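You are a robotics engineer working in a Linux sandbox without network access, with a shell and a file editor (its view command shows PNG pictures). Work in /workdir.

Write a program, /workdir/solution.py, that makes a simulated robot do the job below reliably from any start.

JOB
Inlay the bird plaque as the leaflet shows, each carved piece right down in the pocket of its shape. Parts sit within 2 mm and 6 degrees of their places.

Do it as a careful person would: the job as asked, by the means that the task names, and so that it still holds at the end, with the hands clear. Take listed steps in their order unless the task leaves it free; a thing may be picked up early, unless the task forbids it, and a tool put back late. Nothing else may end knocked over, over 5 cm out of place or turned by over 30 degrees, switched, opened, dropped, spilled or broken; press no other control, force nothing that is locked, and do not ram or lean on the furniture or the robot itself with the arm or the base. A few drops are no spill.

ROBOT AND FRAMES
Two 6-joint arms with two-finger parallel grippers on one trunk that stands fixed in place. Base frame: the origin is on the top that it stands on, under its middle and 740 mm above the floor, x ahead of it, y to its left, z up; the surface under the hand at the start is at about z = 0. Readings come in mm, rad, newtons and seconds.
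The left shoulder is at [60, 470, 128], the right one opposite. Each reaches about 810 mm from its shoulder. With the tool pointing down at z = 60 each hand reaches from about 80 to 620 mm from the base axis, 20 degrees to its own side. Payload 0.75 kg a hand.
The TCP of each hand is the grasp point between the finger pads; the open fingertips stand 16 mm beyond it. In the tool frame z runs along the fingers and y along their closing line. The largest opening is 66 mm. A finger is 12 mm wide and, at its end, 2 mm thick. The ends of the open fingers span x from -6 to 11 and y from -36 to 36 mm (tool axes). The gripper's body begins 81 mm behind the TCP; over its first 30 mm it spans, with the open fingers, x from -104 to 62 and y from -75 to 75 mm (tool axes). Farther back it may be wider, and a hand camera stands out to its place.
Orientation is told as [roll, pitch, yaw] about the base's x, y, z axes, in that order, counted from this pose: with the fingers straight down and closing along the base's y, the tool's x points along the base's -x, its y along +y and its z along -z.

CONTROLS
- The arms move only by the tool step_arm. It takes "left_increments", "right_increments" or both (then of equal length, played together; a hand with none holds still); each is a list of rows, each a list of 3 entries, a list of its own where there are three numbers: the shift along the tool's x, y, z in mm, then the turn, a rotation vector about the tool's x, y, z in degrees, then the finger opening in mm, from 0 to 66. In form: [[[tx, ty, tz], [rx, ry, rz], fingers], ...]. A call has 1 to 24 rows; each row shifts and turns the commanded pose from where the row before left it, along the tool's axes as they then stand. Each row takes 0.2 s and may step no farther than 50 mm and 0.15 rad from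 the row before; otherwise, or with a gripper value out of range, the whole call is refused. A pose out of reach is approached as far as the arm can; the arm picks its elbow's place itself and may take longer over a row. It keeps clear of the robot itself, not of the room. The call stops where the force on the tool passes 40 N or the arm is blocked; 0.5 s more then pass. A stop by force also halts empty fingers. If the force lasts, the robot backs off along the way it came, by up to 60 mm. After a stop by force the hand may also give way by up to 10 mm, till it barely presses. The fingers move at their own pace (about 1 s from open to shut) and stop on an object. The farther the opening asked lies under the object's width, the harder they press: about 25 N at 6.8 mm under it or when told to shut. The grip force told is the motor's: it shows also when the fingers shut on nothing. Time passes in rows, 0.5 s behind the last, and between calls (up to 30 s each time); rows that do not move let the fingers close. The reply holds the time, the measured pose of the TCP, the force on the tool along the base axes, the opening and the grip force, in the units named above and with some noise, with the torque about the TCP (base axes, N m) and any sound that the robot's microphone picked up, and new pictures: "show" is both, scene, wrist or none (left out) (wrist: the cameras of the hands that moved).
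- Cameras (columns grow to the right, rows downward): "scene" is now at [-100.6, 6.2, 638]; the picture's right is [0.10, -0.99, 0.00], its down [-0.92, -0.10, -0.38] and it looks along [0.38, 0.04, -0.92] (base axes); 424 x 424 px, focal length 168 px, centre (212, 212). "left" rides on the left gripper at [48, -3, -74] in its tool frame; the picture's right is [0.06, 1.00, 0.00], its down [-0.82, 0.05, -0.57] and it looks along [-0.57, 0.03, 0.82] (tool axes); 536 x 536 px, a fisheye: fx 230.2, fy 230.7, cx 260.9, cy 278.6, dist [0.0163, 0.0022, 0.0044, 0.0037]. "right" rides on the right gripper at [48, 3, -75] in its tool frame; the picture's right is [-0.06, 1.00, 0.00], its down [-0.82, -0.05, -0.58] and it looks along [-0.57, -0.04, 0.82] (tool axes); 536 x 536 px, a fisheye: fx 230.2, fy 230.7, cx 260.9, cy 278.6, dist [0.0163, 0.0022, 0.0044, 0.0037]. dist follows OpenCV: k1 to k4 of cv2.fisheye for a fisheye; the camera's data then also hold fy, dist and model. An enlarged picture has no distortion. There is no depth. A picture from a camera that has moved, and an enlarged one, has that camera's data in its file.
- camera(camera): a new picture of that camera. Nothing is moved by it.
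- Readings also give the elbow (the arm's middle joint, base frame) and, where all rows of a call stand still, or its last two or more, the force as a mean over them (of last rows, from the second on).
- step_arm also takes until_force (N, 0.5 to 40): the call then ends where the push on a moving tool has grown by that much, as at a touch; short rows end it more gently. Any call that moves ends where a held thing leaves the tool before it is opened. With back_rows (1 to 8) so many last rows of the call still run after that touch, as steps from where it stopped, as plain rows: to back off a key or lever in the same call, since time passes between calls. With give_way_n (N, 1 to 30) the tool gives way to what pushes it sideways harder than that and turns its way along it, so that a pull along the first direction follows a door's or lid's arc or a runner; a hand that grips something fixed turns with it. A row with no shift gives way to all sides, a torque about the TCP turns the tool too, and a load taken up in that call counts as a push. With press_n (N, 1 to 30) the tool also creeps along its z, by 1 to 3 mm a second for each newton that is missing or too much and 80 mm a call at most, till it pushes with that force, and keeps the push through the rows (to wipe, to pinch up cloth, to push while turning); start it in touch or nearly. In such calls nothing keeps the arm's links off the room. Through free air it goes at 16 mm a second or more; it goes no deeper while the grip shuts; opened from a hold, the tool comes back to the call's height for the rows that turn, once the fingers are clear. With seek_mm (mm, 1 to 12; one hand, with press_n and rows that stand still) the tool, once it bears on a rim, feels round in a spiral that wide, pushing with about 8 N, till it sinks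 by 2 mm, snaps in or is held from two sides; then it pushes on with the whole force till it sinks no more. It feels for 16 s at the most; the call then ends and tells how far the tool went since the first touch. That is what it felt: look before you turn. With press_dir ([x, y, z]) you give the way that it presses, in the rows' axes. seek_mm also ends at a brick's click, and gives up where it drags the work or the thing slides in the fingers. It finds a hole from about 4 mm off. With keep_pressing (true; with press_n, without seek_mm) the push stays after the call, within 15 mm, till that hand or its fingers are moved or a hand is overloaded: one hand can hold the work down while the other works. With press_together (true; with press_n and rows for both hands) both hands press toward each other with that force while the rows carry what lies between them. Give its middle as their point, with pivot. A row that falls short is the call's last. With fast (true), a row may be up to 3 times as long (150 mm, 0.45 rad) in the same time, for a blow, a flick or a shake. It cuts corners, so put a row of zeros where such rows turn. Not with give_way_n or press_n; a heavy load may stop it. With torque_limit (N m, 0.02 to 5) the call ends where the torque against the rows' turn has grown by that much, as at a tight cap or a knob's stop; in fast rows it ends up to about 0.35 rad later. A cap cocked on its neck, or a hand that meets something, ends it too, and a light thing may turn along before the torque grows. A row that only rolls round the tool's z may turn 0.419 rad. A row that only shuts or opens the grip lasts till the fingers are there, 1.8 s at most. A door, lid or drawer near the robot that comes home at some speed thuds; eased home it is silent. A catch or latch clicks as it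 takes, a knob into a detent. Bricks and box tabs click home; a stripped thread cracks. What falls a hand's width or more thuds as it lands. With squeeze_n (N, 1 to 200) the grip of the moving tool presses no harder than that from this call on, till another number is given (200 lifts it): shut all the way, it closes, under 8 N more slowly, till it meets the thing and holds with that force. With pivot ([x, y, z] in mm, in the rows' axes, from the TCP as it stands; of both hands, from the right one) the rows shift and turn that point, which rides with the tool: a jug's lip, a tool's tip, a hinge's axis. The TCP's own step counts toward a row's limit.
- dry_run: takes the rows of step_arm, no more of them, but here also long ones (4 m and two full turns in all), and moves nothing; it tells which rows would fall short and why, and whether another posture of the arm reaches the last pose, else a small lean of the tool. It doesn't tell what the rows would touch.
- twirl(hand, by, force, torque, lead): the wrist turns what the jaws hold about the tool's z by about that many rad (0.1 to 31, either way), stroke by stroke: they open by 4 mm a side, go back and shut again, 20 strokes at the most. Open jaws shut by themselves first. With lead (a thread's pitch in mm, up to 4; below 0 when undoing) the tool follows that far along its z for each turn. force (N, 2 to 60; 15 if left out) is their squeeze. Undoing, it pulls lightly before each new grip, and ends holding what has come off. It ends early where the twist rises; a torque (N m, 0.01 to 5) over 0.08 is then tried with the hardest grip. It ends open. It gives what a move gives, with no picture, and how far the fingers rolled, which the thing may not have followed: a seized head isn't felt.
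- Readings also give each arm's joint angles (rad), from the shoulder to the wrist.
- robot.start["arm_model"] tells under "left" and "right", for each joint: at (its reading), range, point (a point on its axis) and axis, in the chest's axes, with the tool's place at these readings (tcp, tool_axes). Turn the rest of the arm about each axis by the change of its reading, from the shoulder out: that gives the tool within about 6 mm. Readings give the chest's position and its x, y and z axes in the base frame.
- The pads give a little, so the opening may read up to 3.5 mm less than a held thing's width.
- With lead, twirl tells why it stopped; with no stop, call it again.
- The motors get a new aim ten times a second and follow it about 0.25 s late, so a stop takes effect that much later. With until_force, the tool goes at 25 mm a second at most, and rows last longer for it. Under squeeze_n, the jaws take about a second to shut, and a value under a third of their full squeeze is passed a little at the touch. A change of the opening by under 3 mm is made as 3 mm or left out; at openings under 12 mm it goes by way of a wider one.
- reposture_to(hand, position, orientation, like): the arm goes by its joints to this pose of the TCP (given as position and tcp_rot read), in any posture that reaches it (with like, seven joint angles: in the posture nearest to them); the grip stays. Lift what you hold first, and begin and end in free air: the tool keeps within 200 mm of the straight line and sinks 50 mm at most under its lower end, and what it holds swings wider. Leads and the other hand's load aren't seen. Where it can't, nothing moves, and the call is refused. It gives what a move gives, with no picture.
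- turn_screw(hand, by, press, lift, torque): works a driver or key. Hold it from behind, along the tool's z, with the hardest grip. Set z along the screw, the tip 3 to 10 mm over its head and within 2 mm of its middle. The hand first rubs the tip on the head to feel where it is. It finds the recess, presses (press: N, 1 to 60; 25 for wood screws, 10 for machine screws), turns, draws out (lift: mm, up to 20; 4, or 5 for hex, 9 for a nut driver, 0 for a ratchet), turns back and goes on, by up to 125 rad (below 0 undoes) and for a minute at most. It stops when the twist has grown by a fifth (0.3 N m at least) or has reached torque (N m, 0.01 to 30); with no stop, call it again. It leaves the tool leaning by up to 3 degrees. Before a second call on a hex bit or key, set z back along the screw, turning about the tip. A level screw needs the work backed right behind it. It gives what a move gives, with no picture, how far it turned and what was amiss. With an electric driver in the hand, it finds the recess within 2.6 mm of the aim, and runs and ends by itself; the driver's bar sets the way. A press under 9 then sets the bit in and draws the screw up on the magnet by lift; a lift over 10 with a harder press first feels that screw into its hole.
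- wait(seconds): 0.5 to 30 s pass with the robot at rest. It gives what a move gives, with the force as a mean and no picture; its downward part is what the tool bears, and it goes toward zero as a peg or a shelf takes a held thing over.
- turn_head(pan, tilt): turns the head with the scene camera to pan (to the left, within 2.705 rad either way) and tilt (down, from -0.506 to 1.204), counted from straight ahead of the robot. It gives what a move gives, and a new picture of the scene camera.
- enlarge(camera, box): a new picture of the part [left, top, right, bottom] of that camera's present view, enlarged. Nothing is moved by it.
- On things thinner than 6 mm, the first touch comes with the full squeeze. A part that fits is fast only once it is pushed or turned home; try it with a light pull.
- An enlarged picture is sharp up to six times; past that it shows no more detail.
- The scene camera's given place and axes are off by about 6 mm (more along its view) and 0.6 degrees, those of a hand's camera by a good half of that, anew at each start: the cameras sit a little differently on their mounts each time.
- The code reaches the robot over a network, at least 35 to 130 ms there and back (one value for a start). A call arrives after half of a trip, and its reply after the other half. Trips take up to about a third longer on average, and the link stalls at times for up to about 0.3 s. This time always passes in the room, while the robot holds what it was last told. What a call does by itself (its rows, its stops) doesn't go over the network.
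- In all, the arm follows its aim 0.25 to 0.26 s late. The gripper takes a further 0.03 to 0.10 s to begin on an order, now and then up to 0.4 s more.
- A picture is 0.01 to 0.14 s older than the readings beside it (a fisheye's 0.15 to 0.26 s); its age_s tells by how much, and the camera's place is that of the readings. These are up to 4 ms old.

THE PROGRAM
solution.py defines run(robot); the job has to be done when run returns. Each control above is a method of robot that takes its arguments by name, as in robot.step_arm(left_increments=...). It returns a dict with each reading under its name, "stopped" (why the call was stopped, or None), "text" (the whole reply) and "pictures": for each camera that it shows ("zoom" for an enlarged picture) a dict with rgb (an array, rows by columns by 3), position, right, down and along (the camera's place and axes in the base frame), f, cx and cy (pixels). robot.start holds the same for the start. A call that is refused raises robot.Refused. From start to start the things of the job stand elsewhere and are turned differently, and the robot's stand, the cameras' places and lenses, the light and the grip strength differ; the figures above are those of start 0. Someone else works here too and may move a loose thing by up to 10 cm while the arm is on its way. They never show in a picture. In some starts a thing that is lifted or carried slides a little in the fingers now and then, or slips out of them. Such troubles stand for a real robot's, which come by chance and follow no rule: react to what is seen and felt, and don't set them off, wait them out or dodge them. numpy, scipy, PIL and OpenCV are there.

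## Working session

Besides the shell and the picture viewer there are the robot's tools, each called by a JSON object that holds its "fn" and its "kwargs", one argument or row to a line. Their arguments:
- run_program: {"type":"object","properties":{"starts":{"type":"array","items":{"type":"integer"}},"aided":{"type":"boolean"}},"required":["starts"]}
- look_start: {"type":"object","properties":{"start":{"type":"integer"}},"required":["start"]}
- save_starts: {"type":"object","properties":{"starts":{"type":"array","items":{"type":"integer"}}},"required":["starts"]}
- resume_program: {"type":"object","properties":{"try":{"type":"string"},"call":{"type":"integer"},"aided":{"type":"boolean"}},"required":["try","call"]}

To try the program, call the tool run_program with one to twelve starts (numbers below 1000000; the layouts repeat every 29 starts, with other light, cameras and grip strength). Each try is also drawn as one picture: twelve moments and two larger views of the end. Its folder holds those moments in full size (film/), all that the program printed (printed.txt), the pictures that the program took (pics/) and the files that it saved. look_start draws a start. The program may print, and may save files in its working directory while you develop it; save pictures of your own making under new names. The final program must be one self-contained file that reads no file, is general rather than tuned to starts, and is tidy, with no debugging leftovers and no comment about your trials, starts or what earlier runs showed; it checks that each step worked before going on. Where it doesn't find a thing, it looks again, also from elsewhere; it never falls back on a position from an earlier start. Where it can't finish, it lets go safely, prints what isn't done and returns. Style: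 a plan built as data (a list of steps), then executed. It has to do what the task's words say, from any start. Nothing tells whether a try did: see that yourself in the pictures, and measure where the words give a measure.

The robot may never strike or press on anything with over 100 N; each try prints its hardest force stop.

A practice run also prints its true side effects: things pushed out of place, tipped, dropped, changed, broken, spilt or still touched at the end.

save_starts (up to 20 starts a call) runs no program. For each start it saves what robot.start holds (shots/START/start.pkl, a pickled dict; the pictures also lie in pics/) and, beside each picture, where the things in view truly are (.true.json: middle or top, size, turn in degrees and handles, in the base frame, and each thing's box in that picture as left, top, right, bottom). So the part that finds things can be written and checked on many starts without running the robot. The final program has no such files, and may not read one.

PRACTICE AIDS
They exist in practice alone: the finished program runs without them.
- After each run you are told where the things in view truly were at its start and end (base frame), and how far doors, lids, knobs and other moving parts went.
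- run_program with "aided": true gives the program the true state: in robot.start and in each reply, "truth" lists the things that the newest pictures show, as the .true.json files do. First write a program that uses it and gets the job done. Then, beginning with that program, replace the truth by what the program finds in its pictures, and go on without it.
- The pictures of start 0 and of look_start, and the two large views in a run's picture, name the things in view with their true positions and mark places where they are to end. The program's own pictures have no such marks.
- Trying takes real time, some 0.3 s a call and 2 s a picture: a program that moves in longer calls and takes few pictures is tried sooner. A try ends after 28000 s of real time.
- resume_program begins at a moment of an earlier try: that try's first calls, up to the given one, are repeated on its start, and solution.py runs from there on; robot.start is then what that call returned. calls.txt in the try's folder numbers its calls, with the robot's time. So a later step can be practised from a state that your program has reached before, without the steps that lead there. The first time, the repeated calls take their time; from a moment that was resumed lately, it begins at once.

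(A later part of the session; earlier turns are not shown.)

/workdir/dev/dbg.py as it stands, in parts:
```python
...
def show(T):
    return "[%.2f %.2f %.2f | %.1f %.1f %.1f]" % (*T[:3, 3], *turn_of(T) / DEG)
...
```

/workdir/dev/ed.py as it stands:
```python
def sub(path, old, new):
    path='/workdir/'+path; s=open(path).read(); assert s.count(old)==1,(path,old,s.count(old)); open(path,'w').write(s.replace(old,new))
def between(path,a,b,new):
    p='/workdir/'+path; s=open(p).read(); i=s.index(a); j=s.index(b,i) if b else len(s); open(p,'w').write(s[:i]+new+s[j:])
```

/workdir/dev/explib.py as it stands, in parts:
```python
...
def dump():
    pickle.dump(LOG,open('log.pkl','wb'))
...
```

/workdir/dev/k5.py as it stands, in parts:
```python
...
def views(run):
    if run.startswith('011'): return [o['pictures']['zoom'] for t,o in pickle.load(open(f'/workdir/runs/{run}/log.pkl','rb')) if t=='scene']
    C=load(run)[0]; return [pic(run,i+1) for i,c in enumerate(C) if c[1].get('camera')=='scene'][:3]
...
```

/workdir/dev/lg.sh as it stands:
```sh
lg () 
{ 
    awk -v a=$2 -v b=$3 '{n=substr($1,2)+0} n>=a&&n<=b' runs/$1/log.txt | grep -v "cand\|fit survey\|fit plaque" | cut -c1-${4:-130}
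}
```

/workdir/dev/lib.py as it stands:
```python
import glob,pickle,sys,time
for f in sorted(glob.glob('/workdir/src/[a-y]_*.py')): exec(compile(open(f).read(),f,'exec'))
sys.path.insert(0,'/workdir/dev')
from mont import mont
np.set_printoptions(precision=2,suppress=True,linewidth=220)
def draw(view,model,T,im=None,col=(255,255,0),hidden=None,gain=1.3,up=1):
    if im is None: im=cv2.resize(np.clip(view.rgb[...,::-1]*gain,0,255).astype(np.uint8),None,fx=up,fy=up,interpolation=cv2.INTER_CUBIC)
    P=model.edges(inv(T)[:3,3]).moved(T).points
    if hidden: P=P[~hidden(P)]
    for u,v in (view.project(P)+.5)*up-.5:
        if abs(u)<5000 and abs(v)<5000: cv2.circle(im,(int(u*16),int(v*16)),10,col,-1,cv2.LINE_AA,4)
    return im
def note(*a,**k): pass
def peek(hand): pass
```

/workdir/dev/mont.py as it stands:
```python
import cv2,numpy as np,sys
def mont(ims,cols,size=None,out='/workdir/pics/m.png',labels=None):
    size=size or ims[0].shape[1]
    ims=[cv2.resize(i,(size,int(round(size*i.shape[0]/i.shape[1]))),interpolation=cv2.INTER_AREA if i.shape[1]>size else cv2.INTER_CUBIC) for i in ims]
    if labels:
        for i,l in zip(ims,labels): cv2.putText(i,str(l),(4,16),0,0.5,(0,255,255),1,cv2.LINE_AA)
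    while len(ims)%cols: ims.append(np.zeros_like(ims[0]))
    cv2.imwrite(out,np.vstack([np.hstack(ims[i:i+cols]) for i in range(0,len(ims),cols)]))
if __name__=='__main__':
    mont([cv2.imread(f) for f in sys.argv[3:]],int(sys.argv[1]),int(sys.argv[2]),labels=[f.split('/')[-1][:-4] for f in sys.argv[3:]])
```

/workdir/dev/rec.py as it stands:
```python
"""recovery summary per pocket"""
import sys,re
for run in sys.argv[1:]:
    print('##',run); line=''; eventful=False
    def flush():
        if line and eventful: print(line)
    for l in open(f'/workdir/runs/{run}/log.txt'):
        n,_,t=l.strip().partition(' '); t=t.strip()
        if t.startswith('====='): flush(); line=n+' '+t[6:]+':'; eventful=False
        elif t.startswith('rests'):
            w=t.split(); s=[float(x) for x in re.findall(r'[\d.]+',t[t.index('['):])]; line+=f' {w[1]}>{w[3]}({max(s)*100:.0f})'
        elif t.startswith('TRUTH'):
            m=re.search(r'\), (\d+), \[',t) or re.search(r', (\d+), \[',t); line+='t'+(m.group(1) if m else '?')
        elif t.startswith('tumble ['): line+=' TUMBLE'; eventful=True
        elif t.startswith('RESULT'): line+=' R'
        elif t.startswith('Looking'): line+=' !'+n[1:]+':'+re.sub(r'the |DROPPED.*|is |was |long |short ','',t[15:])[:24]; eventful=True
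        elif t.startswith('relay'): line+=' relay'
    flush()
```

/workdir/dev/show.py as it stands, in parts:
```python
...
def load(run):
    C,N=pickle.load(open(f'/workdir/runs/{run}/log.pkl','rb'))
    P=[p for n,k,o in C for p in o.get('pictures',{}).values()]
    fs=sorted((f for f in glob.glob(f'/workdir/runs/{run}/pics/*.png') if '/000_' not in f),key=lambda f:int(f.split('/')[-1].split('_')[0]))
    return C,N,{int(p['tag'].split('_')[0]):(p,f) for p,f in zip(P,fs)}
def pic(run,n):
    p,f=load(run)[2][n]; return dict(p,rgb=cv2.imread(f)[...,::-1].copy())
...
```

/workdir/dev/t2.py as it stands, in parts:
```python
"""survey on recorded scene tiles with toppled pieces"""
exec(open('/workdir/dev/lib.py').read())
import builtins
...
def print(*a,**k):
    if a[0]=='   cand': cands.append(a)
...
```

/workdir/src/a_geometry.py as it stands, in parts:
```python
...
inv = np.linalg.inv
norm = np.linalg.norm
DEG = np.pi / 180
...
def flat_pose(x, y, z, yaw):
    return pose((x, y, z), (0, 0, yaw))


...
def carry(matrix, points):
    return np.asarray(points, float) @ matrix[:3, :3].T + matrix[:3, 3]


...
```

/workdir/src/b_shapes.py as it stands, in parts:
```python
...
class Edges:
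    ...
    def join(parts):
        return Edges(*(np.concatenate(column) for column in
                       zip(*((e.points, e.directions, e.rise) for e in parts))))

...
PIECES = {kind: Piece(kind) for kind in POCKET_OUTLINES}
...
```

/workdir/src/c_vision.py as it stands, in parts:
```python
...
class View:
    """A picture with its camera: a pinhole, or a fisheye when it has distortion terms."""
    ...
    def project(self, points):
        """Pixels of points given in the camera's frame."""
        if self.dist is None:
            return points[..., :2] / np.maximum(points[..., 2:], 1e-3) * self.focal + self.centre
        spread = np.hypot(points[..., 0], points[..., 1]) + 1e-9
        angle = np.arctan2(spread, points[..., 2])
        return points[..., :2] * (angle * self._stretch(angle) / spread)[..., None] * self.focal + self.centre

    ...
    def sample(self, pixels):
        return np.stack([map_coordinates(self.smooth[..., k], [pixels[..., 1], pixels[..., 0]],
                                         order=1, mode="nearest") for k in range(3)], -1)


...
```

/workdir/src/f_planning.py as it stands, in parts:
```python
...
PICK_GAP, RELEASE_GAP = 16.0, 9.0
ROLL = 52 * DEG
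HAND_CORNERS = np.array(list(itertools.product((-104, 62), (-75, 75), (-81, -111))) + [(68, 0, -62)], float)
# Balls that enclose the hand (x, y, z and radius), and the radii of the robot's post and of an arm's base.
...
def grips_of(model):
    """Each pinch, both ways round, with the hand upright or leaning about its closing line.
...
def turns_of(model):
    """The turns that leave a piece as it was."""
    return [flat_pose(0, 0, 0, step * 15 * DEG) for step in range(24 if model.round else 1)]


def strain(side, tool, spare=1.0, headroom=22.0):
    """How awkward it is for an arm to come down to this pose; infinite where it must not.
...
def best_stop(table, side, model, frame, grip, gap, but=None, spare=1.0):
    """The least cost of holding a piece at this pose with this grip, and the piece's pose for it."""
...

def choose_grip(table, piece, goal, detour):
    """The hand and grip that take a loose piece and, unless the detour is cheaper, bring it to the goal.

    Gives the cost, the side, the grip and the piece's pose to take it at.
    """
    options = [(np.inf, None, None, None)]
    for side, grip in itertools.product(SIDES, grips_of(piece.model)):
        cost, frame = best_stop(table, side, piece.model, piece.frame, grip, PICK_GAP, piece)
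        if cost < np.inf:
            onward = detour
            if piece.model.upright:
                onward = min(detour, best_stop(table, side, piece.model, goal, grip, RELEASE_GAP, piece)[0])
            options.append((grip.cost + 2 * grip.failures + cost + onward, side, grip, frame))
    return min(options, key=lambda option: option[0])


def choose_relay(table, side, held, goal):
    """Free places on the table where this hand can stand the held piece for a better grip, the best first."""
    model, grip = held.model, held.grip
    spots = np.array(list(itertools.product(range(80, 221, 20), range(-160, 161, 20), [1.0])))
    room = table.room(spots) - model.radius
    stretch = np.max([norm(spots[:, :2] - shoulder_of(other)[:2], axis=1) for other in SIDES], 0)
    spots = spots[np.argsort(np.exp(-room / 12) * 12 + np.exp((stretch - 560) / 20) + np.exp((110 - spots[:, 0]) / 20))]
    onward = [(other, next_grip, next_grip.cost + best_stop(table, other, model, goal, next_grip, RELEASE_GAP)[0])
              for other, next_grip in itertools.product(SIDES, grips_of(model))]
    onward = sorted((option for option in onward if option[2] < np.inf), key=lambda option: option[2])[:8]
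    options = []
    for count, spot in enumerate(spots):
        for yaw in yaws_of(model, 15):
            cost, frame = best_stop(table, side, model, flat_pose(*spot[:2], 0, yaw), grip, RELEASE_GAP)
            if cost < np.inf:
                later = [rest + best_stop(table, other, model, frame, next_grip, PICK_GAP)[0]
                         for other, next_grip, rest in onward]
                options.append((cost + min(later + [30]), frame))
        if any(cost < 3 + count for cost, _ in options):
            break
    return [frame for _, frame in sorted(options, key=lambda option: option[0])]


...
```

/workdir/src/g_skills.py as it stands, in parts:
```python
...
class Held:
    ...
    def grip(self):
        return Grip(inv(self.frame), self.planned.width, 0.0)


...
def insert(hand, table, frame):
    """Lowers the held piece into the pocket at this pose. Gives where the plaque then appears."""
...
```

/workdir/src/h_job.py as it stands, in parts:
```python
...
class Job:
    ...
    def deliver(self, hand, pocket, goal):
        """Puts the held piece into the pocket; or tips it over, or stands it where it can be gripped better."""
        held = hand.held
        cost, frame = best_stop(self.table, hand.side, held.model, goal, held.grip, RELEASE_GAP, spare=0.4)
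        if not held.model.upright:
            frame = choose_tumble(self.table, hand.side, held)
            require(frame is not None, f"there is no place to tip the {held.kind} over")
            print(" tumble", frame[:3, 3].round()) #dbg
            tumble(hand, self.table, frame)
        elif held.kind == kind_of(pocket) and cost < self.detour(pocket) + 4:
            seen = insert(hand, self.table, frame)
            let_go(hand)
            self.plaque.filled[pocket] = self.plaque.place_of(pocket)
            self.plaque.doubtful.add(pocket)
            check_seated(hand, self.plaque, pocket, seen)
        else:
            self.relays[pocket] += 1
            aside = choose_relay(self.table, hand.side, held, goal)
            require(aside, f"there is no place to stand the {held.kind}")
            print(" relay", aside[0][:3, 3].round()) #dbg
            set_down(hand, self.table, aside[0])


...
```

View /workdir/pics/m.png

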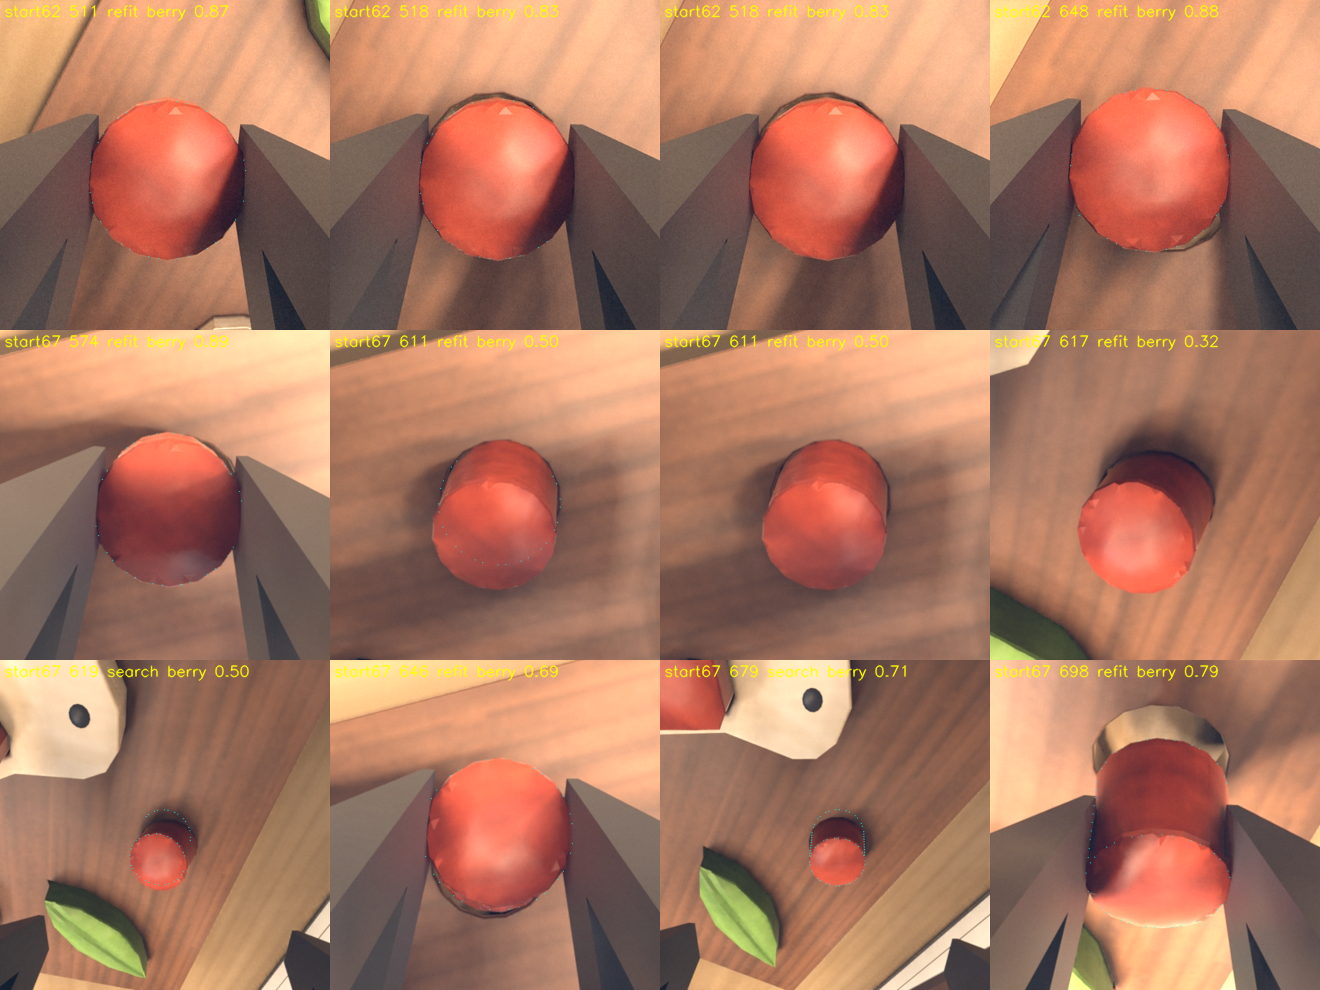

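```bash
cd /workdir && cat > dev/s1.py <<'EOF'
"""insertions by kind and signed lean: tries, tilt changes of the held estimate"""
exec(open('/workdir/dev/lib.py').read())
import re,collections
S=collections.defaultdict(list)
for run in sys.argv[1:]:
    C,N=pickle.load(open(run+'/log.pkl','rb'))
    held={int(n['tag'].split('_')[0]):n['hand'] for n in N if n['hand'] and n['hand']['held'] and n['what'].startswith('refit')}
    cur=None
    for l in open(run+'/log.txt'):
        n,_,t=l.strip().partition(' '); t=t.strip()
        if not n[1:].isdigit(): continue
        n=int(n[1:])
        if t.startswith('at grip'): cur=dict(run=run[9:],n=n,tries=0,tilts=[],lean=None)
        elif t.startswith('held') and cur is not None and n in held:
            if cur['lean'] is None:
                k,F=held[n]['held']; z=F[:3,2]; cur['lean']=int(round(np.arctan2(z[0],-z[2])/DEG/10)*10); cur['kind']=k
            cur['tilts'].append(np.hypot(*[float(x) for x in t[t.index('|')+1:t.index(']')].split()[:2]]))
        elif t.startswith('lower 0 ') and cur is not None:
            cur['tries']+=1
            if cur['tries']==1: S[cur['kind'],cur['lean']].append(cur)
for k in sorted(S):
    v=S[k]; T=np.concatenate([c['tilts'][1:3] for c in v])
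    print('%-11s %4d n=%3d first %3d%%'%(*k,len(v),100*np.mean([c['tries']==1 for c in v])),'tilt rms %.1f max %.1f'%(np.sqrt(np.mean(T**2)),T.max()),sorted([c['tries'] for c in v if c['tries']>1]))
EOF
python3 dev/s1.py runs/016_* runs/019_* runs/023_* runs/018_* runs/015_*
```

```text
berry        -20 n= 12 first  91% tilt rms 0.5 max 1.6 [2]
berry        -10 n= 14 first  92% tilt rms 1.2 max 2.8 [2]
berry          0 n= 11 first  90% tilt rms 0.9 max 2.1 [2]
berry         10 n= 13 first 100% tilt rms 1.0 max 1.7 []
berry         20 n= 16 first  75% tilt rms 3.5 max 10.3 [2, 6, 7, 8]
berry         30 n=  2 first  50% tilt rms 3.1 max 4.5 [4]
body         -20 n=  1 first 100% tilt rms 0.1 max 0.1 []
body         -10 n= 14 first 100% tilt rms 0.2 max 0.6 []
body           0 n= 16 first 100% tilt rms 0.5 max 2.6 []
branch       -10 n=  1 first 100% tilt rms 1.6 max 1.6 []
branch         0 n= 20 first  75% tilt rms 1.7 max 4.5 [2, 2, 2, 2, 3]
branch        10 n=  9 first  88% tilt rms 2.4 max 4.3 [2]
branch        20 n=  2 first 100% tilt rms 2.4 max 3.1 []
long leaf    -30 n= 16 first 100% tilt rms 0.9 max 1.9 []
long leaf    -20 n= 15 first 100% tilt rms 0.9 max 2.5 []
long leaf    -10 n= 16 first  75% tilt rms 0.8 max 2.5 [2, 2, 2, 2]
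long leaf      0 n= 40 first  92% tilt rms 1.4 max 2.6 [2, 2, 2]
long leaf     10 n=  7 first 100% tilt rms 2.0 max 3.7 []
long leaf     20 n=  2 first 100% tilt rms 1.0 max 1.2 []
short leaf   -30 n= 22 first  86% tilt rms 1.4 max 3.0 [2, 2, 3]
short leaf   -20 n= 12 first  91% tilt rms 1.0 max 3.5 [3]
short leaf   -10 n= 12 first 100% tilt rms 1.1 max 2.2 []
short leaf     0 n= 45 first  97% tilt rms 0.8 max 3.7 [4]
short leaf    10 n=  4 first  75% tilt rms 1.1 max 2.8 [4]
short leaf    20 n=  2 first 100% tilt rms 1.6 max 2.3 []
tail         -10 n=  2 first  50% tilt rms 1.5 max 2.3 [2]
tail           0 n= 25 first  92% tilt rms 1.2 max 2.1 [2, 2]
tail          10 n=  4 first 100% tilt rms 2.2 max 5.0 []
tail          20 n=  1 first 100% tilt rms 2.5 max 2.8 []
wing         -20 n=  1 first 100% tilt rms 0.4 max 0.5 []
wing         -10 n= 22 first 100% tilt rms 0.9 max 2.4 []
wing           0 n=  7 first  85% tilt rms 0.7 max 2.4 [2]
wing          10 n=  1 first 100% tilt rms 0.5 max 0.7 []
```

```bash
cd /workdir && source dev/lg.sh; lg 023_start67 574 611 | grep "lower" | tail -12; lg 023_start62 900 1009 | grep -v "lower [0-9] \|lower 1[0-8]\|over grip\|seen"; python3 - <<'EOF'
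import sys; sys.path.insert(0,'/workdir/dev')
from show import *
C,N,P=load('023_start62')
print([ (n['tag'],n['what'],round(n['support'],2)) for n in N if 920<int(n['tag'].split('_')[0])<1010 and 'plaque' not in n['what']])
EOF
```

```text
#588   lower 10 [-2.03 0.42 5.72 | 0.1 0.7 -0.2] astray 2.10 2
#589   lower 11 [0.07 -0.08 5.84 | -0.0 -0.1 0.1] astray 0.12 2
#591   lower 12 [-0.06 -0.17 5.54 | -0.1 -0.0 -0.1] astray 0.20 3
#592   lower 13 [-0.02 0.27 4.49 | -0.2 0.1 -0.0] astray 0.28 4
#593   lower 14 [-0.20 0.38 4.39 | -0.1 0.2 -0.1] astray 0.44 1
#595   lower 15 [-0.37 0.50 4.50 | -0.1 0.2 -0.2] astray 0.65 2
#596   lower 16 [-0.27 0.63 4.18 | 0.4 0.1 0.1] astray 0.71 3
#597   lower 17 [-0.28 0.82 3.90 | 0.2 0.1 0.0] astray 0.88 4
#599   lower 18 [-0.10 0.80 3.94 | 0.2 0.2 -0.0] astray 0.81 1
#600   lower 19 [-0.01 0.86 3.94 | 0.2 0.2 -0.1] astray 0.87 2
#601   lower 20 [0.05 0.83 3.82 | 0.2 0.1 -0.1] astray 0.85 3
#603   lower 21 [0.54 0.81 0.10 | 0.1 -0.3 -0.1] astray 1.00 4
#909   fit refit berry 909_zoom 0.83 19
#909   held berry 0.83 moved [0.30 0.14 1.48 | 1.4 -0.4 -0.0] width 17.0 18.0
#935   lower 19 [-0.32 0.72 5.48 | 0.4 0.0 0.0] astray 0.79 1
#936   lower 20 [-0.33 0.73 4.78 | 0.4 0.0 0.0] astray 0.81 1
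#938   lower 21 [-0.48 0.71 3.94 | 0.1 -0.0 0.1] astray 0.88 1
#939   lower 22 [-0.44 1.08 1.28 | 0.2 -0.1 -0.0] astray 1.17 1
#940   lower 23 [-0.14 1.60 -2.03 | -0.3 -0.1 -0.2] astray 1.65 1
#948   fit refit berry 948_zoom 0.56 18
#948 RESULT lower berry [-0.77 -0.65 -2.49 | -0.5 -0.3 0.0] 0.56 t 931.0
#948  grip left -0.4 10 width 18 at [283.   3.  18.] berry 0
#955   fit refit berry 955_zoom 0.54 15
#955 RESULT lower berry [3.22 -2.33 0.30 | 0.9 -25.1 -0.0] 0.54 t 943.5
#955  grip left -0.4 10 width 18 at [283.   3.  18.] berry 0
#957   fit search berry 957_zoom 0.95 42
#957   rests 0 -> 0 [0.95, 0.96, 0]
#960   fit refit berry 960_zoom 0.89 39
#962   at grip [-0.05 -0.21 0.76 | 0.1 0.1 0.2]
#965   fit refit berry 965_zoom 0.88 38
#965   held berry 0.88 moved [0.32 0.15 -0.24 | 0.4 -0.9 0.0] width 17.0 18.0
#967   fit refit berry 967_zoom 0.81 35
#967   held berry 0.81 moved [-0.09 0.02 0.16 | 0.3 -0.1 0.0] width 17.0 18.0
#975   fit refit berry 975_zoom 0.88 37
#975   held berry 0.88 moved [-0.03 -0.02 0.01 | -0.1 0.1 0.0] width 17.0 18.0
#989   fit refit berry 989_zoom 0.83 35
#989   held berry 0.83 moved [-0.02 -0.06 0.05 | -0.1 -0.1 -0.0] width 17.0 18.0
#1009   fit refit berry 1009_zoom 0.83 30
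#1009 RESULT lower berry [-0.34 0.19 -0.05 | 0.4 -0.5 0.0] 0.83 t 999.5
#1009 ===== True
[('948_zoom', 'refit berry', np.float64(0.56)), ('955_zoom', 'refit berry', np.float64(0.54)), ('957_zoom', 'search berry', np.float64(0.95)), ('960_zoom', 'refit berry', np.float64(0.89)), ('965_zoom', 'refit berry', np.float64(0.88)), ('967_zoom', 'refit berry', np.float64(0.81)), ('975_zoom', 'refit berry', np.float64(0.88)), ('989_zoom', 'refit berry', np.float64(0.83)), ('1009_zoom', 'refit berry', np.float64(0.83))]
```

```bash
cd /workdir && python3 dev/show.py 4 330 023_start62 909p 948 955 957 023_start67 611 617 023_start62 772 1009
```

```text
(no output)
```

View /workdir/pics/m.png

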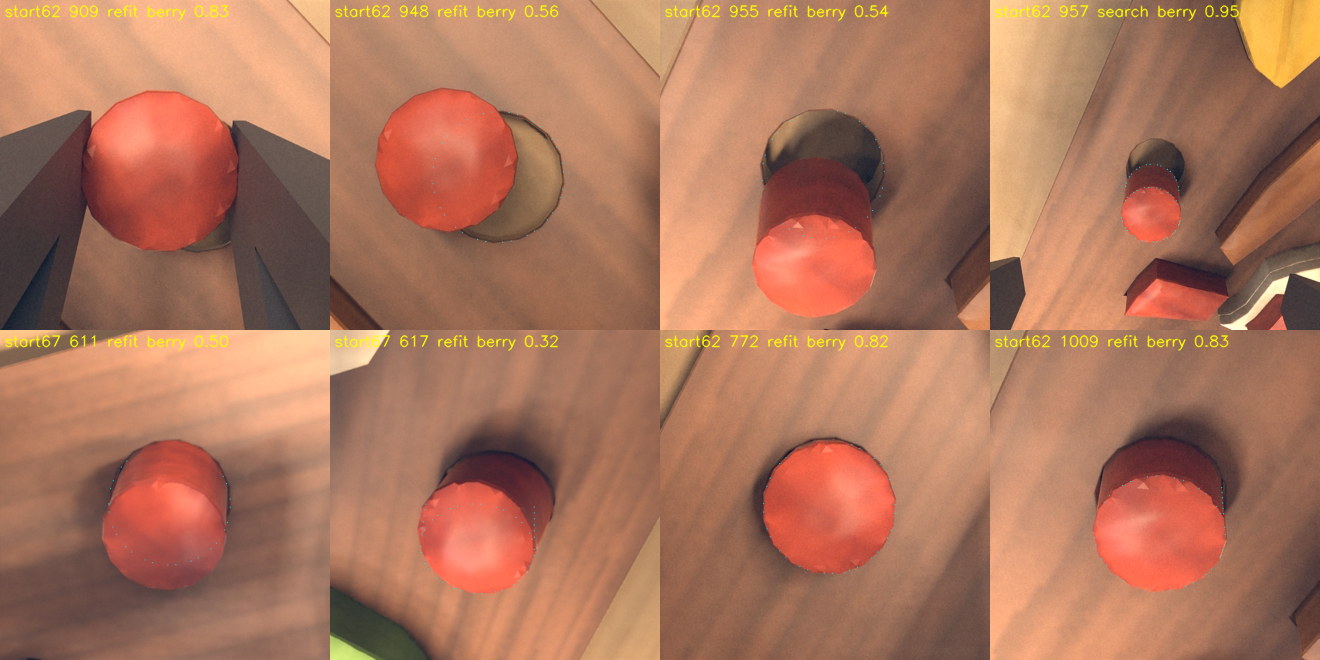

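```bash
cd /workdir && cat > /tmp/q.py <<'EOF'
exec(open('/workdir/dev/lib.py').read())
def lean(g):
    z=inv(g.tool)[:3,2]; return int(round(np.arctan2(z[0],-z[2])/DEG/10)*10)
m=PIECES['berry']
G=[g for g in grips_of(m) if lean(g)<=10]
for x in range(280,20,-30):
    row=''
    for y in range(440,179,-20):
        f=flat_pose(x,y,6,0)
        c,g=min([(g.cost+strain("left",f@t@g.tool),g) for g in G for t in turns_of(m)],key=lambda o:o[0])
        c2=min(g.cost+strain("left",f@t@g.tool) for g in grips_of(m) for t in turns_of(m))
        row+=('    .   ' if c2==np.inf else '    x   ') if c==np.inf else ' %3d/%3.1f'%(lean(g),min(9.9,c-c2))
    print('%4d'%x,row)
import json
B=sorted({tuple(t['centre'][:2]) for f in glob.glob('/workdir/shots/*/pics/*scene*.true.json') for t in json.load(open(f))['things'] if t['name']=='berry'})
for b in B:
    f=flat_pose(*b,3,0)
    c,g=min([(g.cost+strain("left",f@t@g.tool),g) for g in G for t in turns_of(m)],key=lambda o:o[0])
    c2,g2=min([(g.cost+strain("left",f@t@g.tool),g) for g in grips_of(m) for t in turns_of(m)],key=lambda o:o[0])
    if lean(g2)>10: print(b,lean(g),round(c,1),lean(g2),round(c2,1),end=' | ')
EOF
python3 /tmp/q.py
```

```text
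 280    0/0.0  10/0.0  10/0.0  10/0.0  10/0.0  10/0.0   0/0.0   0/0.0   0/0.0   0/0.0   0/0.0   0/0.0   0/0.0   0/0.0
 250   10/0.0  10/0.0  10/0.0  10/0.0  10/0.0  10/0.0  10/0.0  10/0.0   0/0.0   0/0.0   0/0.0   0/0.0   0/0.0   0/0.0
 220   10/0.0  10/0.1  10/0.6  10/0.9  10/0.6  10/0.0  10/0.0  10/0.0  10/0.0   0/0.0   0/0.0   0/0.0   0/0.0   0/0.0
 190     x       x       x    -30/3.0 -20/1.7 -20/1.3 -20/1.0  10/0.0  10/0.0  10/0.0   0/0.0   0/0.0   0/0.0   0/0.0
 160     .       .       x       x       x    -30/2.2 -20/1.7 -20/1.0  10/0.0  10/0.0  10/0.0   0/0.0   0/0.0   0/0.0
 130     .       .       .       .       x       x    -30/1.9 -20/1.5 -20/0.8  10/0.0  10/0.0  10/0.0   0/0.0   0/0.0
 100     .       .       .       .       .       x       x    -30/1.7 -20/1.4  10/0.0  10/0.0  10/0.0   0/0.0   0/0.0
  70     .       .       .       .       .       x       x    -30/1.8 -20/1.3  10/0.4  10/0.0  10/0.0   0/0.0   0/0.0
  40     .       .       .       .       .       x       x    -30/1.7 -20/1.5  10/0.3  10/0.0  10/0.0   0/0.0   0/0.0
(119.0, 283.0) -20 1.3 20 0.3 | (127.0, 275.0) -20 1.1 20 0.3 | (138.0, 303.0) -30 2.4 20 0.5 | (160.0, 355.0) -30 inf 30 1.7 | (163.0, 293.0) 10 1.1 20 0.3 | (188.0, 335.0) -20 1.8 20 0.5 | (225.0, 380.0) 10 1.0 20 0.5 | (225.0, 382.0) 10 1.0 20 0.5 | 
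```

```bash
cd /workdir && cat > /tmp/p.py <<'EOF'
import sys; sys.path.insert(0,'/workdir/dev')
from ed import *
sub('src/f_planning.py', '''def choose_grip(table, piece, goal, detour):''', '''def best_entry(table, side, model, goal, grip, but=None, spare=1.0):
    """The same over a pocket. There the camera has to see a round piece's wall, to tell whether it leans."""
    cost, frame = best_stop(table, side, model, goal, grip, RELEASE_GAP, but, spare)
    return cost + 12 * (model.round and norm(carry(grip.tool, HAND_CAMERA)[:2]) < 20), frame


def choose_grip(table, piece, goal, detour):''')
sub('src/f_planning.py', "best_stop(table, side, piece.model, goal, grip, RELEASE_GAP, piece)[0])", "best_entry(table, side, piece.model, goal, grip, piece)[0])")
sub('src/f_planning.py', "best_stop(table, other, model, goal, next_grip, RELEASE_GAP)[0])", "best_entry(table, other, model, goal, next_grip)[0])")
sub('src/f_planning.py', "HAND_CORNERS = ", "HAND_CAMERA = (48, 0, -74)\nHAND_CORNERS = ")
sub('src/h_job.py', "best_stop(self.table, hand.side, held.model, goal, held.grip, RELEASE_GAP, spare=0.4)", "best_entry(self.table, hand.side, held.model, goal, held.grip, spare=0.4)")
EOF
python3 /tmp/p.py
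python3 - <<'EOF'
import glob,re,numpy as np
rows=[]
for f in sorted(glob.glob('/workdir/runs/0[12]*/log.txt')):
    r=f.split('/')[3]
    if r[:3] not in('015','016','018','019','022','023'): continue
    for l in open(f):
        m=re.search(r'RESULT (.*) \[(.*)\] ([\d.]+) t',l)
        if m: rows.append((r,l.split()[0],m[1],[float(x) for x in m[2].replace('|','').split()],float(m[3])))
print(len(rows))
for r in rows:
    v=r[3]
    if r[4]<0.76 or abs(v[2])>1.8 or np.hypot(v[3],v[4])>3: print(r)
EOF
```

```text
454
('015_start38', '#644', 'upper short leaf', [1.38, -0.35, -5.73, 0.7, -1.8, -0.1], 0.89)
('015_start38', '#659', 'upper short leaf', [1.73, -0.95, -4.76, 1.8, -2.3, -0.0], 0.86)
('015_start38', '#686', 'upper short leaf', [1.36, -0.36, -5.74, 0.7, -2.0, -0.1], 0.86)
('015_start38', '#700', 'upper short leaf', [1.31, -0.28, -6.27, 1.9, -2.3, 0.0], 0.85)
('016_start36', '#635', 'lower berry', [-0.1, -0.39, 1.86, -0.3, 0.2, 0.0], 1.0)
('016_start50', '#553', 'lower berry', [0.02, 0.46, 1.93, 1.0, -0.1, -0.0], 0.88)
('022_start2', '#1476', 'upper berry', [-5.46, 0.28, -3.9, -0.4, 0.1, 0.0], 0.84)
('023_start58', '#112', 'wing', [-1.42, 0.2, 0.91, -3.8, 2.1, -1.0], 0.88)
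('023_start62', '#772', 'upper berry', [0.31, -0.16, 1.98, -0.6, 0.4, -0.0], 0.82)
('023_start62', '#948', 'lower berry', [-0.77, -0.65, -2.49, -0.5, -0.3, 0.0], 0.56)
('023_start62', '#955', 'lower berry', [3.22, -2.33, 0.3, 0.9, -25.1, -0.0], 0.54)
('023_start67', '#611', 'upper berry', [0.42, 0.7, 0.83, -0.1, -0.8, 0.0], 0.5)
('023_start67', '#617', 'upper berry', [2.92, -2.16, -1.04, 0.4, -0.5, -0.0], 0.32)
```

```bash
cd /workdir && python3 - <<'EOF'
import sys,glob; sys.path.insert(0,'/workdir/dev')
from show import *
for run in ['020_start0','020_start1','020_start2','020_start3','022_start2','022_start4','022_start6','022_start11']:
    C,N,P=load(run)
    out=[]
    for n in N:
        if 'berry' in n['what']:
            i=int(n['tag'].split('_')[0]); T=(n['cam']@n['pose'])[:3,3]
            tr=[(np.linalg.norm(np.array(x['centre'][:2])-T[:2]),x['tilt']) for x in C[i-1][2].get('truth',[]) if x['name']=='berry']
            if tr and min(tr)[1]>20: out.append('%d%s:%d'%(i,n['what'][0],min(tr)[1]))
    print(run,' '.join(out))
EOF
```

```text
Traceback (most recent call last):
  File "<stdin>", line 8, in <module>
KeyError: 'cam'
```

```bash
cd /workdir && python3 - <<'EOF'
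import sys,glob; sys.path.insert(0,'/workdir/dev')
from show import *
for run in ['020_start0','020_start1','020_start2','020_start3','022_start2','022_start4','022_start6','022_start11']:
    C,N,P=load(run)
    out=[]
    for n in N:
        if 'berry' in n['what'] and 'cam' in n:
            i=int(n['tag'].split('_')[0]); T=(n['cam']@n['pose'])[:3,3]
            tr=[(np.linalg.norm(np.array(x['centre'][:2])-T[:2]),x['tilt']) for x in C[i-1][2].get('truth',[]) if x['name']=='berry']
            if tr and min(tr)[1]>20: out.append('%d%s:%d'%(i,n['what'][0],min(tr)[1]))
    print(run,' '.join(out))
EOF
```

```text
Traceback (most recent call last):
  File "<stdin>", line 8, in <module>
KeyError: 'pose'
```

```bash
cd /workdir && python3 - <<'EOF'
import sys,glob; sys.path.insert(0,'/workdir/dev')
from show import *
for run in ['022_start2','022_start4','022_start6','022_start11']:
    C,N,P=load(run)
    out=[]
    for n in N:
        if 'berry' in n['what'] and 'cam' in n:
            i=int(n['tag'].split('_')[0]); T=(n['cam']@n['pose'])[:3,3]
            tr=[(np.linalg.norm(np.array(x['centre'][:2])-T[:2]),x['tilt']) for x in C[i-1][2].get('truth',[]) if x['name']=='berry']
            if tr and min(tr)[1]>20: out.append('%d%s:%d'%(i,n['what'][0],min(tr)[1]))
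    print(run,' '.join(out))
C,N,P=load('020_start0'); print(N[-1].keys())
EOF
```

```text
022_start2 1192s:180 1195r:180 1204r:179 1206r:179 1213r:180 1237r:180 1259s:90 1283s:180 1297s:180 1301s:180 1303r:180 1308r:178 1310r:177 1317r:179 1338r:180 1476r:180 1478s:180 1499s:180 1512s:180 1525r:180
022_start4 
022_start6 746s:90 748s:90 750r:90 761r:90 790r:179 792r:180 800r:180 844r:180 846r:179 854r:179 876r:180 897s:90 900r:90 908r:91
022_start11 1045s:180 1050r:180 1056r:178
dict_keys(['what', 'tag', 'cam', 'px', 'support', 'where', 'truth', 'hand'])
```

```bash
cd /workdir && python3 dev/show.py 5 264 022_start2 1192p 1195p 1303p 022_start6 792p 846p 022_start11 1045p 1050p 023_start62 500p 503p 957p 960p 023_start67 535p 630p 729p 023_start63 551p
```

```text
(no output)
```

View /workdir/pics/m.png

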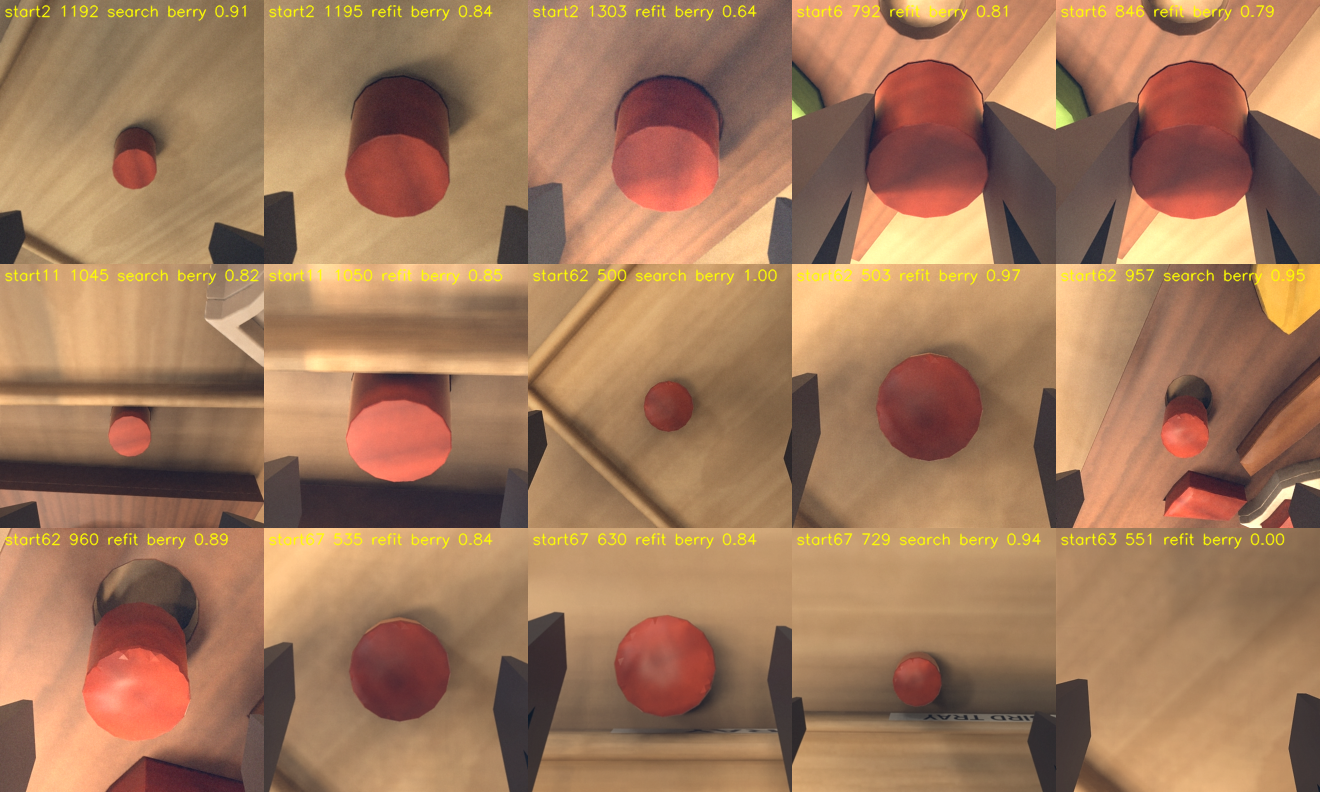

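```bash
cd /workdir && cat > dev/b1.py <<'EOF'
exec(open('/workdir/dev/lib.py').read())
import importlib.util
spec=importlib.util.spec_from_file_location('showm','/workdir/dev/show.py'); sh=importlib.util.module_from_spec(spec); spec.loader.exec_module(sh)
rows=[]
g=np.arange(-9,9.1,0.25); X,Y=np.meshgrid(g,g); R=np.hypot(X,Y)
for run in sorted(r[14:] for r in glob.glob('/workdir/runs/0[12]*_start*') if r[14:17] in('016','019','022','023')):
    C,N,P=sh.load(run)
    for n in N:
        if n['what'] in('refit berry','search berry') and n['support']>0.6 and 'pose' in n:
            i=int(n['tag'].split('_')[0]); T=n['cam']@n['pose']
            tr=[(np.linalg.norm(np.array(x['centre'][:2])-T[:2,3]),x['tilt']) for x in C[i-1][2].get('truth',[]) if x['name']=='berry']
            tilt=min(tr)[1] if tr else 0
            if 20<tilt<160 or run[:3]=='022' and not tr: continue
            v=View(sh.pic(run,i))
            px=v.project(carry(n['pose'],np.dstack([X,Y,X*0+17.2]).reshape(-1,3)))
            c=v.sample(px).reshape(*X.shape,3)
            rows.append((run,i,n['what'][0],bool(n['hand']['held']),tilt>160,c))
    sh.load.cache_clear()
pickle.dump(rows,open('/workdir/dev/berries.pkl','wb')); print(len(rows),sum(r[4] for r in rows))
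EOF
python3 dev/b1.py; cat > /tmp/q.py <<'EOF'
import pickle,numpy as np,cv2
rows=pickle.load(open('/workdir/dev/berries.pkl','rb'))
g=np.arange(-9,9.1,0.25); X,Y=np.meshgrid(g,g); R=np.hypot(X,Y); M=R<7.3
def blur(a,s): return cv2.GaussianBlur(a*M,(0,0),s)/np.maximum(cv2.GaussianBlur(M*1.0,(0,0),s),1e-6)
def feats(c):
    L=np.log(c.astype(float)+3)
    r,gr=blur(L[...,0],4),blur(L[...,1],4)
    A=np.column_stack([X[M],Y[M],X[M]*0+1])
    res=lambda a:a-A@np.linalg.lstsq(A,a,rcond=None)[0]
    return dict(g=gr[M].std(),gr=(gr-r)[M].std(),grres=res((gr-r)[M]).std(),ortho=np.sqrt(np.linalg.eigvalsh(np.cov(r[M],gr[M]))[0]))
F=[feats(r[5]) for r in rows]
for k in F[0]:
  for what,held in(('r',False),('r',True),('s',False)):
    up=np.array([f[k] for f,r in zip(F,rows) if not r[4] and r[2]==what and r[3]==held]); dn=np.sort([f[k] for f,r in zip(F,rows) if r[4] and r[2]==what and r[3]==held])
    print(k,what,held,len(up),(1000*np.percentile(up,[0,2,10,50])).round(),'down',(1000*dn).round())
EOF
python3 /tmp/q.py
```

```text
488 28
g r False 140 [ 51.  57.  73. 108.] down [ 38.  38.  38.  42.  56.  66.  88. 419.]
g r True 240 [104. 155. 179. 234.] down [ 64.  92. 128. 129. 140. 148. 151. 161. 162. 163. 167. 171. 185.]
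g s False 80 [ 50.  74.  99. 113.] down [ 40.  43.  46.  49. 168. 383. 406.]
gr r False 140 [28. 32. 48. 72.] down [ 8. 10. 11. 12. 16. 26. 33. 38.]
gr r True 240 [39. 42. 53. 78.] down [ 28.  38.  67.  71.  72.  75.  77.  84.  85.  87.  89. 101. 105.]
gr s False 80 [28. 38. 51. 71.] down [  9.   9.  11.  13.  25.  27. 199.]
grres r False 140 [18. 24. 29. 41.] down [ 8.  9.  9. 11. 11. 16. 20. 22.]
grres r True 240 [17. 28. 36. 52.] down [25. 30. 41. 44. 44. 45. 45. 48. 50. 50. 51. 52. 64.]
grres s False 80 [19. 22. 26. 39.] down [  6.   9.  10.  10.  14.  20. 100.]
ortho r False 140 [17. 21. 24. 34.] down [ 3.  3.  4.  5.  6. 10. 11. 18.]
ortho r True 240 [18. 23. 29. 46.] down [ 8.  9. 10. 10. 11. 12. 13. 13. 14. 15. 15. 16. 18.]
ortho s False 80 [14. 16. 22. 28.] down [ 4.  4.  5.  7. 10. 17. 53.]
```

```bash
cd /workdir && cat dev/x_tumble.py; python3 dev/rec.py 022_start2 022_start4 022_start6 022_start11 | cut -c1-700
```

```text
PEEK = []
def peek(hand):
    for table in PEEK: table.look(carry(hand.tool, (0, 0, 0)), 110)
def run(robot):
    job = Job(robot); t = job.table; PEEK.append(t)
    job.look_over()
    for side in SIDES: job.prepare(side)
    job.clear_hands()
    x = robot.start["left_position"][0]
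    kinds = SETS[min(SETS, key=lambda k: abs(k - x))]
    places = []
    for kind in kinds:
        piece = [p for p in job.candidates(kind) if all(norm(p.frame[:2, 3] - w[:2]) > 30 for w in places)][0]
        side = "left" if piece.frame[1, 3] > 0 else "right"; hand = job.hands[side]
        job.clear_hands(but=hand)
        grips = [g for g in grips_of(kind) if g.width < grips_of(kind)[0].width + 0.1]
        cost, grip, frame = min(((g.cost + best_stop(t, side, kind, piece.frame, g, PICK_GAP, piece)[0], g, best_stop(t, side, kind, piece.frame, g, PICK_GAP, piece)[1]) for g in grips), key=lambda o: o[0])
        try:
            pick(hand, t, piece, grip, frame); check_held(hand)
        except Trouble as e:
            job.look_over()
            print("Looking", e); continue
        goal = choose_tumble(t, side, hand.held, (1, -1))
        print("TUMBLE", kind, side, goal[:3, 3].round(), joints_of(side, goal).round(2))
        where = carry(goal @ hand.held.frame, PIECES[kind].middle)
        tumble(hand, goal)
        where = where - 10 * unit(goal[:3, 2] * (1, 1, 0)); where[2] = t.ground(where) + 10
        t.loose.append(Loose(kind, flat_pose(*where[:2], 0, yaw_of(goal))))
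        places.append(where)
        for yaw in (-135, -45, 45, 135):
            tool = flat_pose(*where[:2], 70, np.arctan2(*(where - shoulder_of(side))[1::-1]) + yaw * DEG) @ TOOL_DOWN
            if strain(side, tool, 0) == np.inf: continue
            hand.travel(tool, 70, WIDEST); v = hand.look(where, PIECES[kind].radius + 25)
            print("VIEW", kind, v.tag); NOTES.append(dict(what="view " + kind, tag=v.tag, cam=v.pose, px=np.zeros((0, 2)), support=0, where=where, hand=dict(side=side, camera=hand.camera, width=hand.width, held=None)))
    job.clear_hands(); t.survey(False)
    for p in places: t.look(p, 140)
SETS = {330.2: ("short leaf", "short leaf", "branch", "berry"), 331.4: ("body", "long leaf"), 322.6: ("wing", "tail", "short leaf")}
## 022_start2
#68 wing: 0>0(95)t0 !87: 0>0(98)t0 R
#138 tail: 0>0(92)t0 !152: 5>5(86)t90 TUMBLE 0>0(94)t0 R
#370 lower long leaf: 0>0(97)t0 !376:leaf not where it was. 0>0(91)t0 !395: 0>0(96)t0 R
#435 upper short leaf: 0>0(91)t0 !450: 0>0(93)t0 R
#489 right short leaf: 0>0(96)t0 !504: 0>1(97)t180 1>1(99)t180 TUMBLE 4>1(86)t180 1>1(98)t180 TUMBLE 4>1(87)t180 1>1(99)t180 TUMBLE 4>1(97)t180 1>1(98)t180 TUMBLE 4>1(98)t? 1>1(99)t? TUMBLE 4>1(89)t180 1>1(97)t180 TUMBLE 4>1(99)t180 1>1(99)t180 TUMBLE 4>1(89)t? 1>1(99)t? TUMBLE 4>1(95)t180 1>1(98)t180 TUMBLE 4>4(94)t90 TUMBLE 0>0(98)t0 R
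#823 lower short leaf: 0>1(90)t180 1>1(99)t180 !832:hand stopped at leaf. 0>1(86)t180 1>1(100)t180 !846:hand stopped at leaf. 0>1(84)t180 1>1(97)t180 !864:hand stopped at leaf. 0>1(86)t180 1>1(100)t180 !879:hand stopped at leaf. 0>1(88)t180 1>1(99)t180 !897:hand stopped at leaf. 0>1(88)t180 1>1(88)t180 !913:hand stopped at leaf. 0>1(83)t180 1>1(97)t180 !927:hand stopped at leaf. 0>1(89)t180 1>1(85)t180 !948:there no place to tip le 0>1(86)t180 1>1(88)t180 !979:there no place to tip le 0>1(87)t180 1>1(86)t180 !1009:there no place to tip le 0>1(100)t180 1>1(91)t180 !1047:there no place to tip le 0>1(100)t180 1>1(87)t180 !1082:there no place to tip le 0>1(99)t180 1>1(92)t180 !1117:there no plac
#1155 upper berry: 0>0(86)t0 !1185: 0>0(91)t180 R
#1237 lower berry: 0>0(100)t0 !1252: 0>2(92)t90 !1259:berry out of reach. !1266:berry out of reach. !1269:berry out of reach. !1272:berry out of reach. !1275:berry out of reach. 2>1(49)t180 !1283:berry not where it was. 2>0(82)t180 0>0(83)t180 R
#1344 lower short leaf: 0>1(89)t180 1>1(92)t180 !1359:there no place to tip le 0>1(98)t180 1>1(93)t180 !1390:there no place to tip le 0>1(97)t180 1>1(92)t180 !1421:there no place to tip le 0>1(98)t180 1>1(93)t180 !1452:there no place to tip le
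#1452 upper berry: R 0>0(60)t180 !1478:berry not where it was. 2>2(64)t180 !1499:berry not where it was. 2>1(62)t180 !1512:berry not where it was. !1517:berry out of reach.
## 022_start4
#33 body: 0>0(92)t0 !51: 0>0(87)t0 R
#99 wing: 0>0(97)t0 !113: 0>0(98)t0 R
#156 tail: 0>0(95)t0 !170: 1>1(99)t180 TUMBLE 3>3(91)t90 TUMBLE 0>0(100)t0 R
#299 left long leaf: 0>0(88)t0 !306:leaf not where it was. 0>0(98)t0 R
#475 right short leaf: 0>0(94)t0 !490: 0>0(98)t0 R
#545 lower short leaf: 3>3(85)t90 TUMBLE 0>1(100)t180 1>1(97)t180 TUMBLE 4>4(89)t90 TUMBLE 0>0(94)t0 R
#650 upper berry: 0>0(91)t0 !667: 0>0(98)t0 R
#712 lower berry: 0>0(95)t0 !725: 0>0(80)t0 R R
## 022_start6
#33 body: 0>0(94)t0 !49: 0>0(100)t0 !62:hand stopped at body. 0>0(93)t0 !76:hand stopped at body. 0>0(92)t0 !89:hand stopped at body. 0>0(100)t0 !104:hand stopped at body. 0>0(98)t0 R
#155 wing: 0>0(96)t0 !167: 0>0(98)t0 R
#258 tail: 0>0(94)t0 !269: 5>5(92)t90 TUMBLE 0>5(89)t90 5>5(85)t90 TUMBLE 0>0(95)t0 R
#587 right short leaf: 0>0(96)t0 !592:leaf not where it was. 0>0(100)t0 !609: 0>0(87)t0 R
#655 lower short leaf: 4>4(97)t90 TUMBLE 0>0(98)t0 R
#724 upper berry: 0>0(87)t0 !739: 0>2(74)t90 2>2(97)t90 TUMBLE 0>0(89)t? !812:hand stopped with berry. 0>0(95)t? R
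#876 lower berry: 0>0(90)t0 !890: 2>2(79)t90 TUMBLE 0>0(85)t0 R
## 022_start11
#33 body: 0>0(90)t0 !46: 0>1(54)t36 !53:body not where it was. 0>0(53)t36 !62:body not where it was. !77:body out of reach. 2>4(81)t36 4>2(85)t36 2>2(87)t36 !103:body not where it was. !118:body out of reach. !137:no body to be seen. !156:no body to be seen. 4>3(83)t36 3>3(87)t36 !180:body not where it was. !199:no body to be seen. !218:no body to be seen. 4>3(83)t36 3>3(87)t36 !252:body not between fingers !271:no body to be seen. 4>3(82)t36 3>4(85)t36 4>2(85)t36 2>3(83)t36 !296:it not clear how body li
#296 wing: !301:body not inlaid. !304:body not inlaid. !307:body not inlaid. !310:body not inlaid. !313:body not inlaid. !316:body not inlaid. !319:body not inlaid. !322:body not inlaid. !325:body not inlaid. !328:body not inlaid. !331:body not inlaid. !334:body not inlaid. !337:body not inlaid. !340:body not inlaid.
#388 branch: 0>0(92)t0 !400: 0>0(88)t0 !420:hand stopped with branch 0>0(93)t0 R
#536 lower long leaf: 0>0(93)t0 !549: 0>0(98)t0 R
#593 upper short leaf: 0>0(96)t0 !607: 0>1(96)t180 1>1(95)t180 TUMBLE 3>5(95)t90 5>5(96)t90 TUMBLE 0>0(96)t0 0>0(97)t0 R
#708 right short leaf: 4>4(91)t90 !722: 4>4(97)t90 TUMBLE 0>0(97)t0 R
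#794 lower short leaf: 2>4(90)t90 4>4(87)t90 TUMBLE 0>0(94)t0 R
#857 upper berry: 0>0(91)t0 !871: !877:hand stopped on its way. !883:hand stopped on its way. 0>0(92)t0 !927:hand stopped with berry. 0>0(91)t0 !983:hand stopped with berry. 0>0(87)t0 R
#1042 lower berry: 0>0(85)t180 !1057: 0>0(91)t0 !1092:hand stopped with berry. 0>0(92)t0 R
#1167 body: !1181:no body to be seen. !1200:no body to be seen. !1219:no body to be seen. !1238:no body to be seen.
#1238 wing: !1243:body not inlaid. !1246:body not inlaid. !1249:body not inlaid. !1252:body not inlaid.
```

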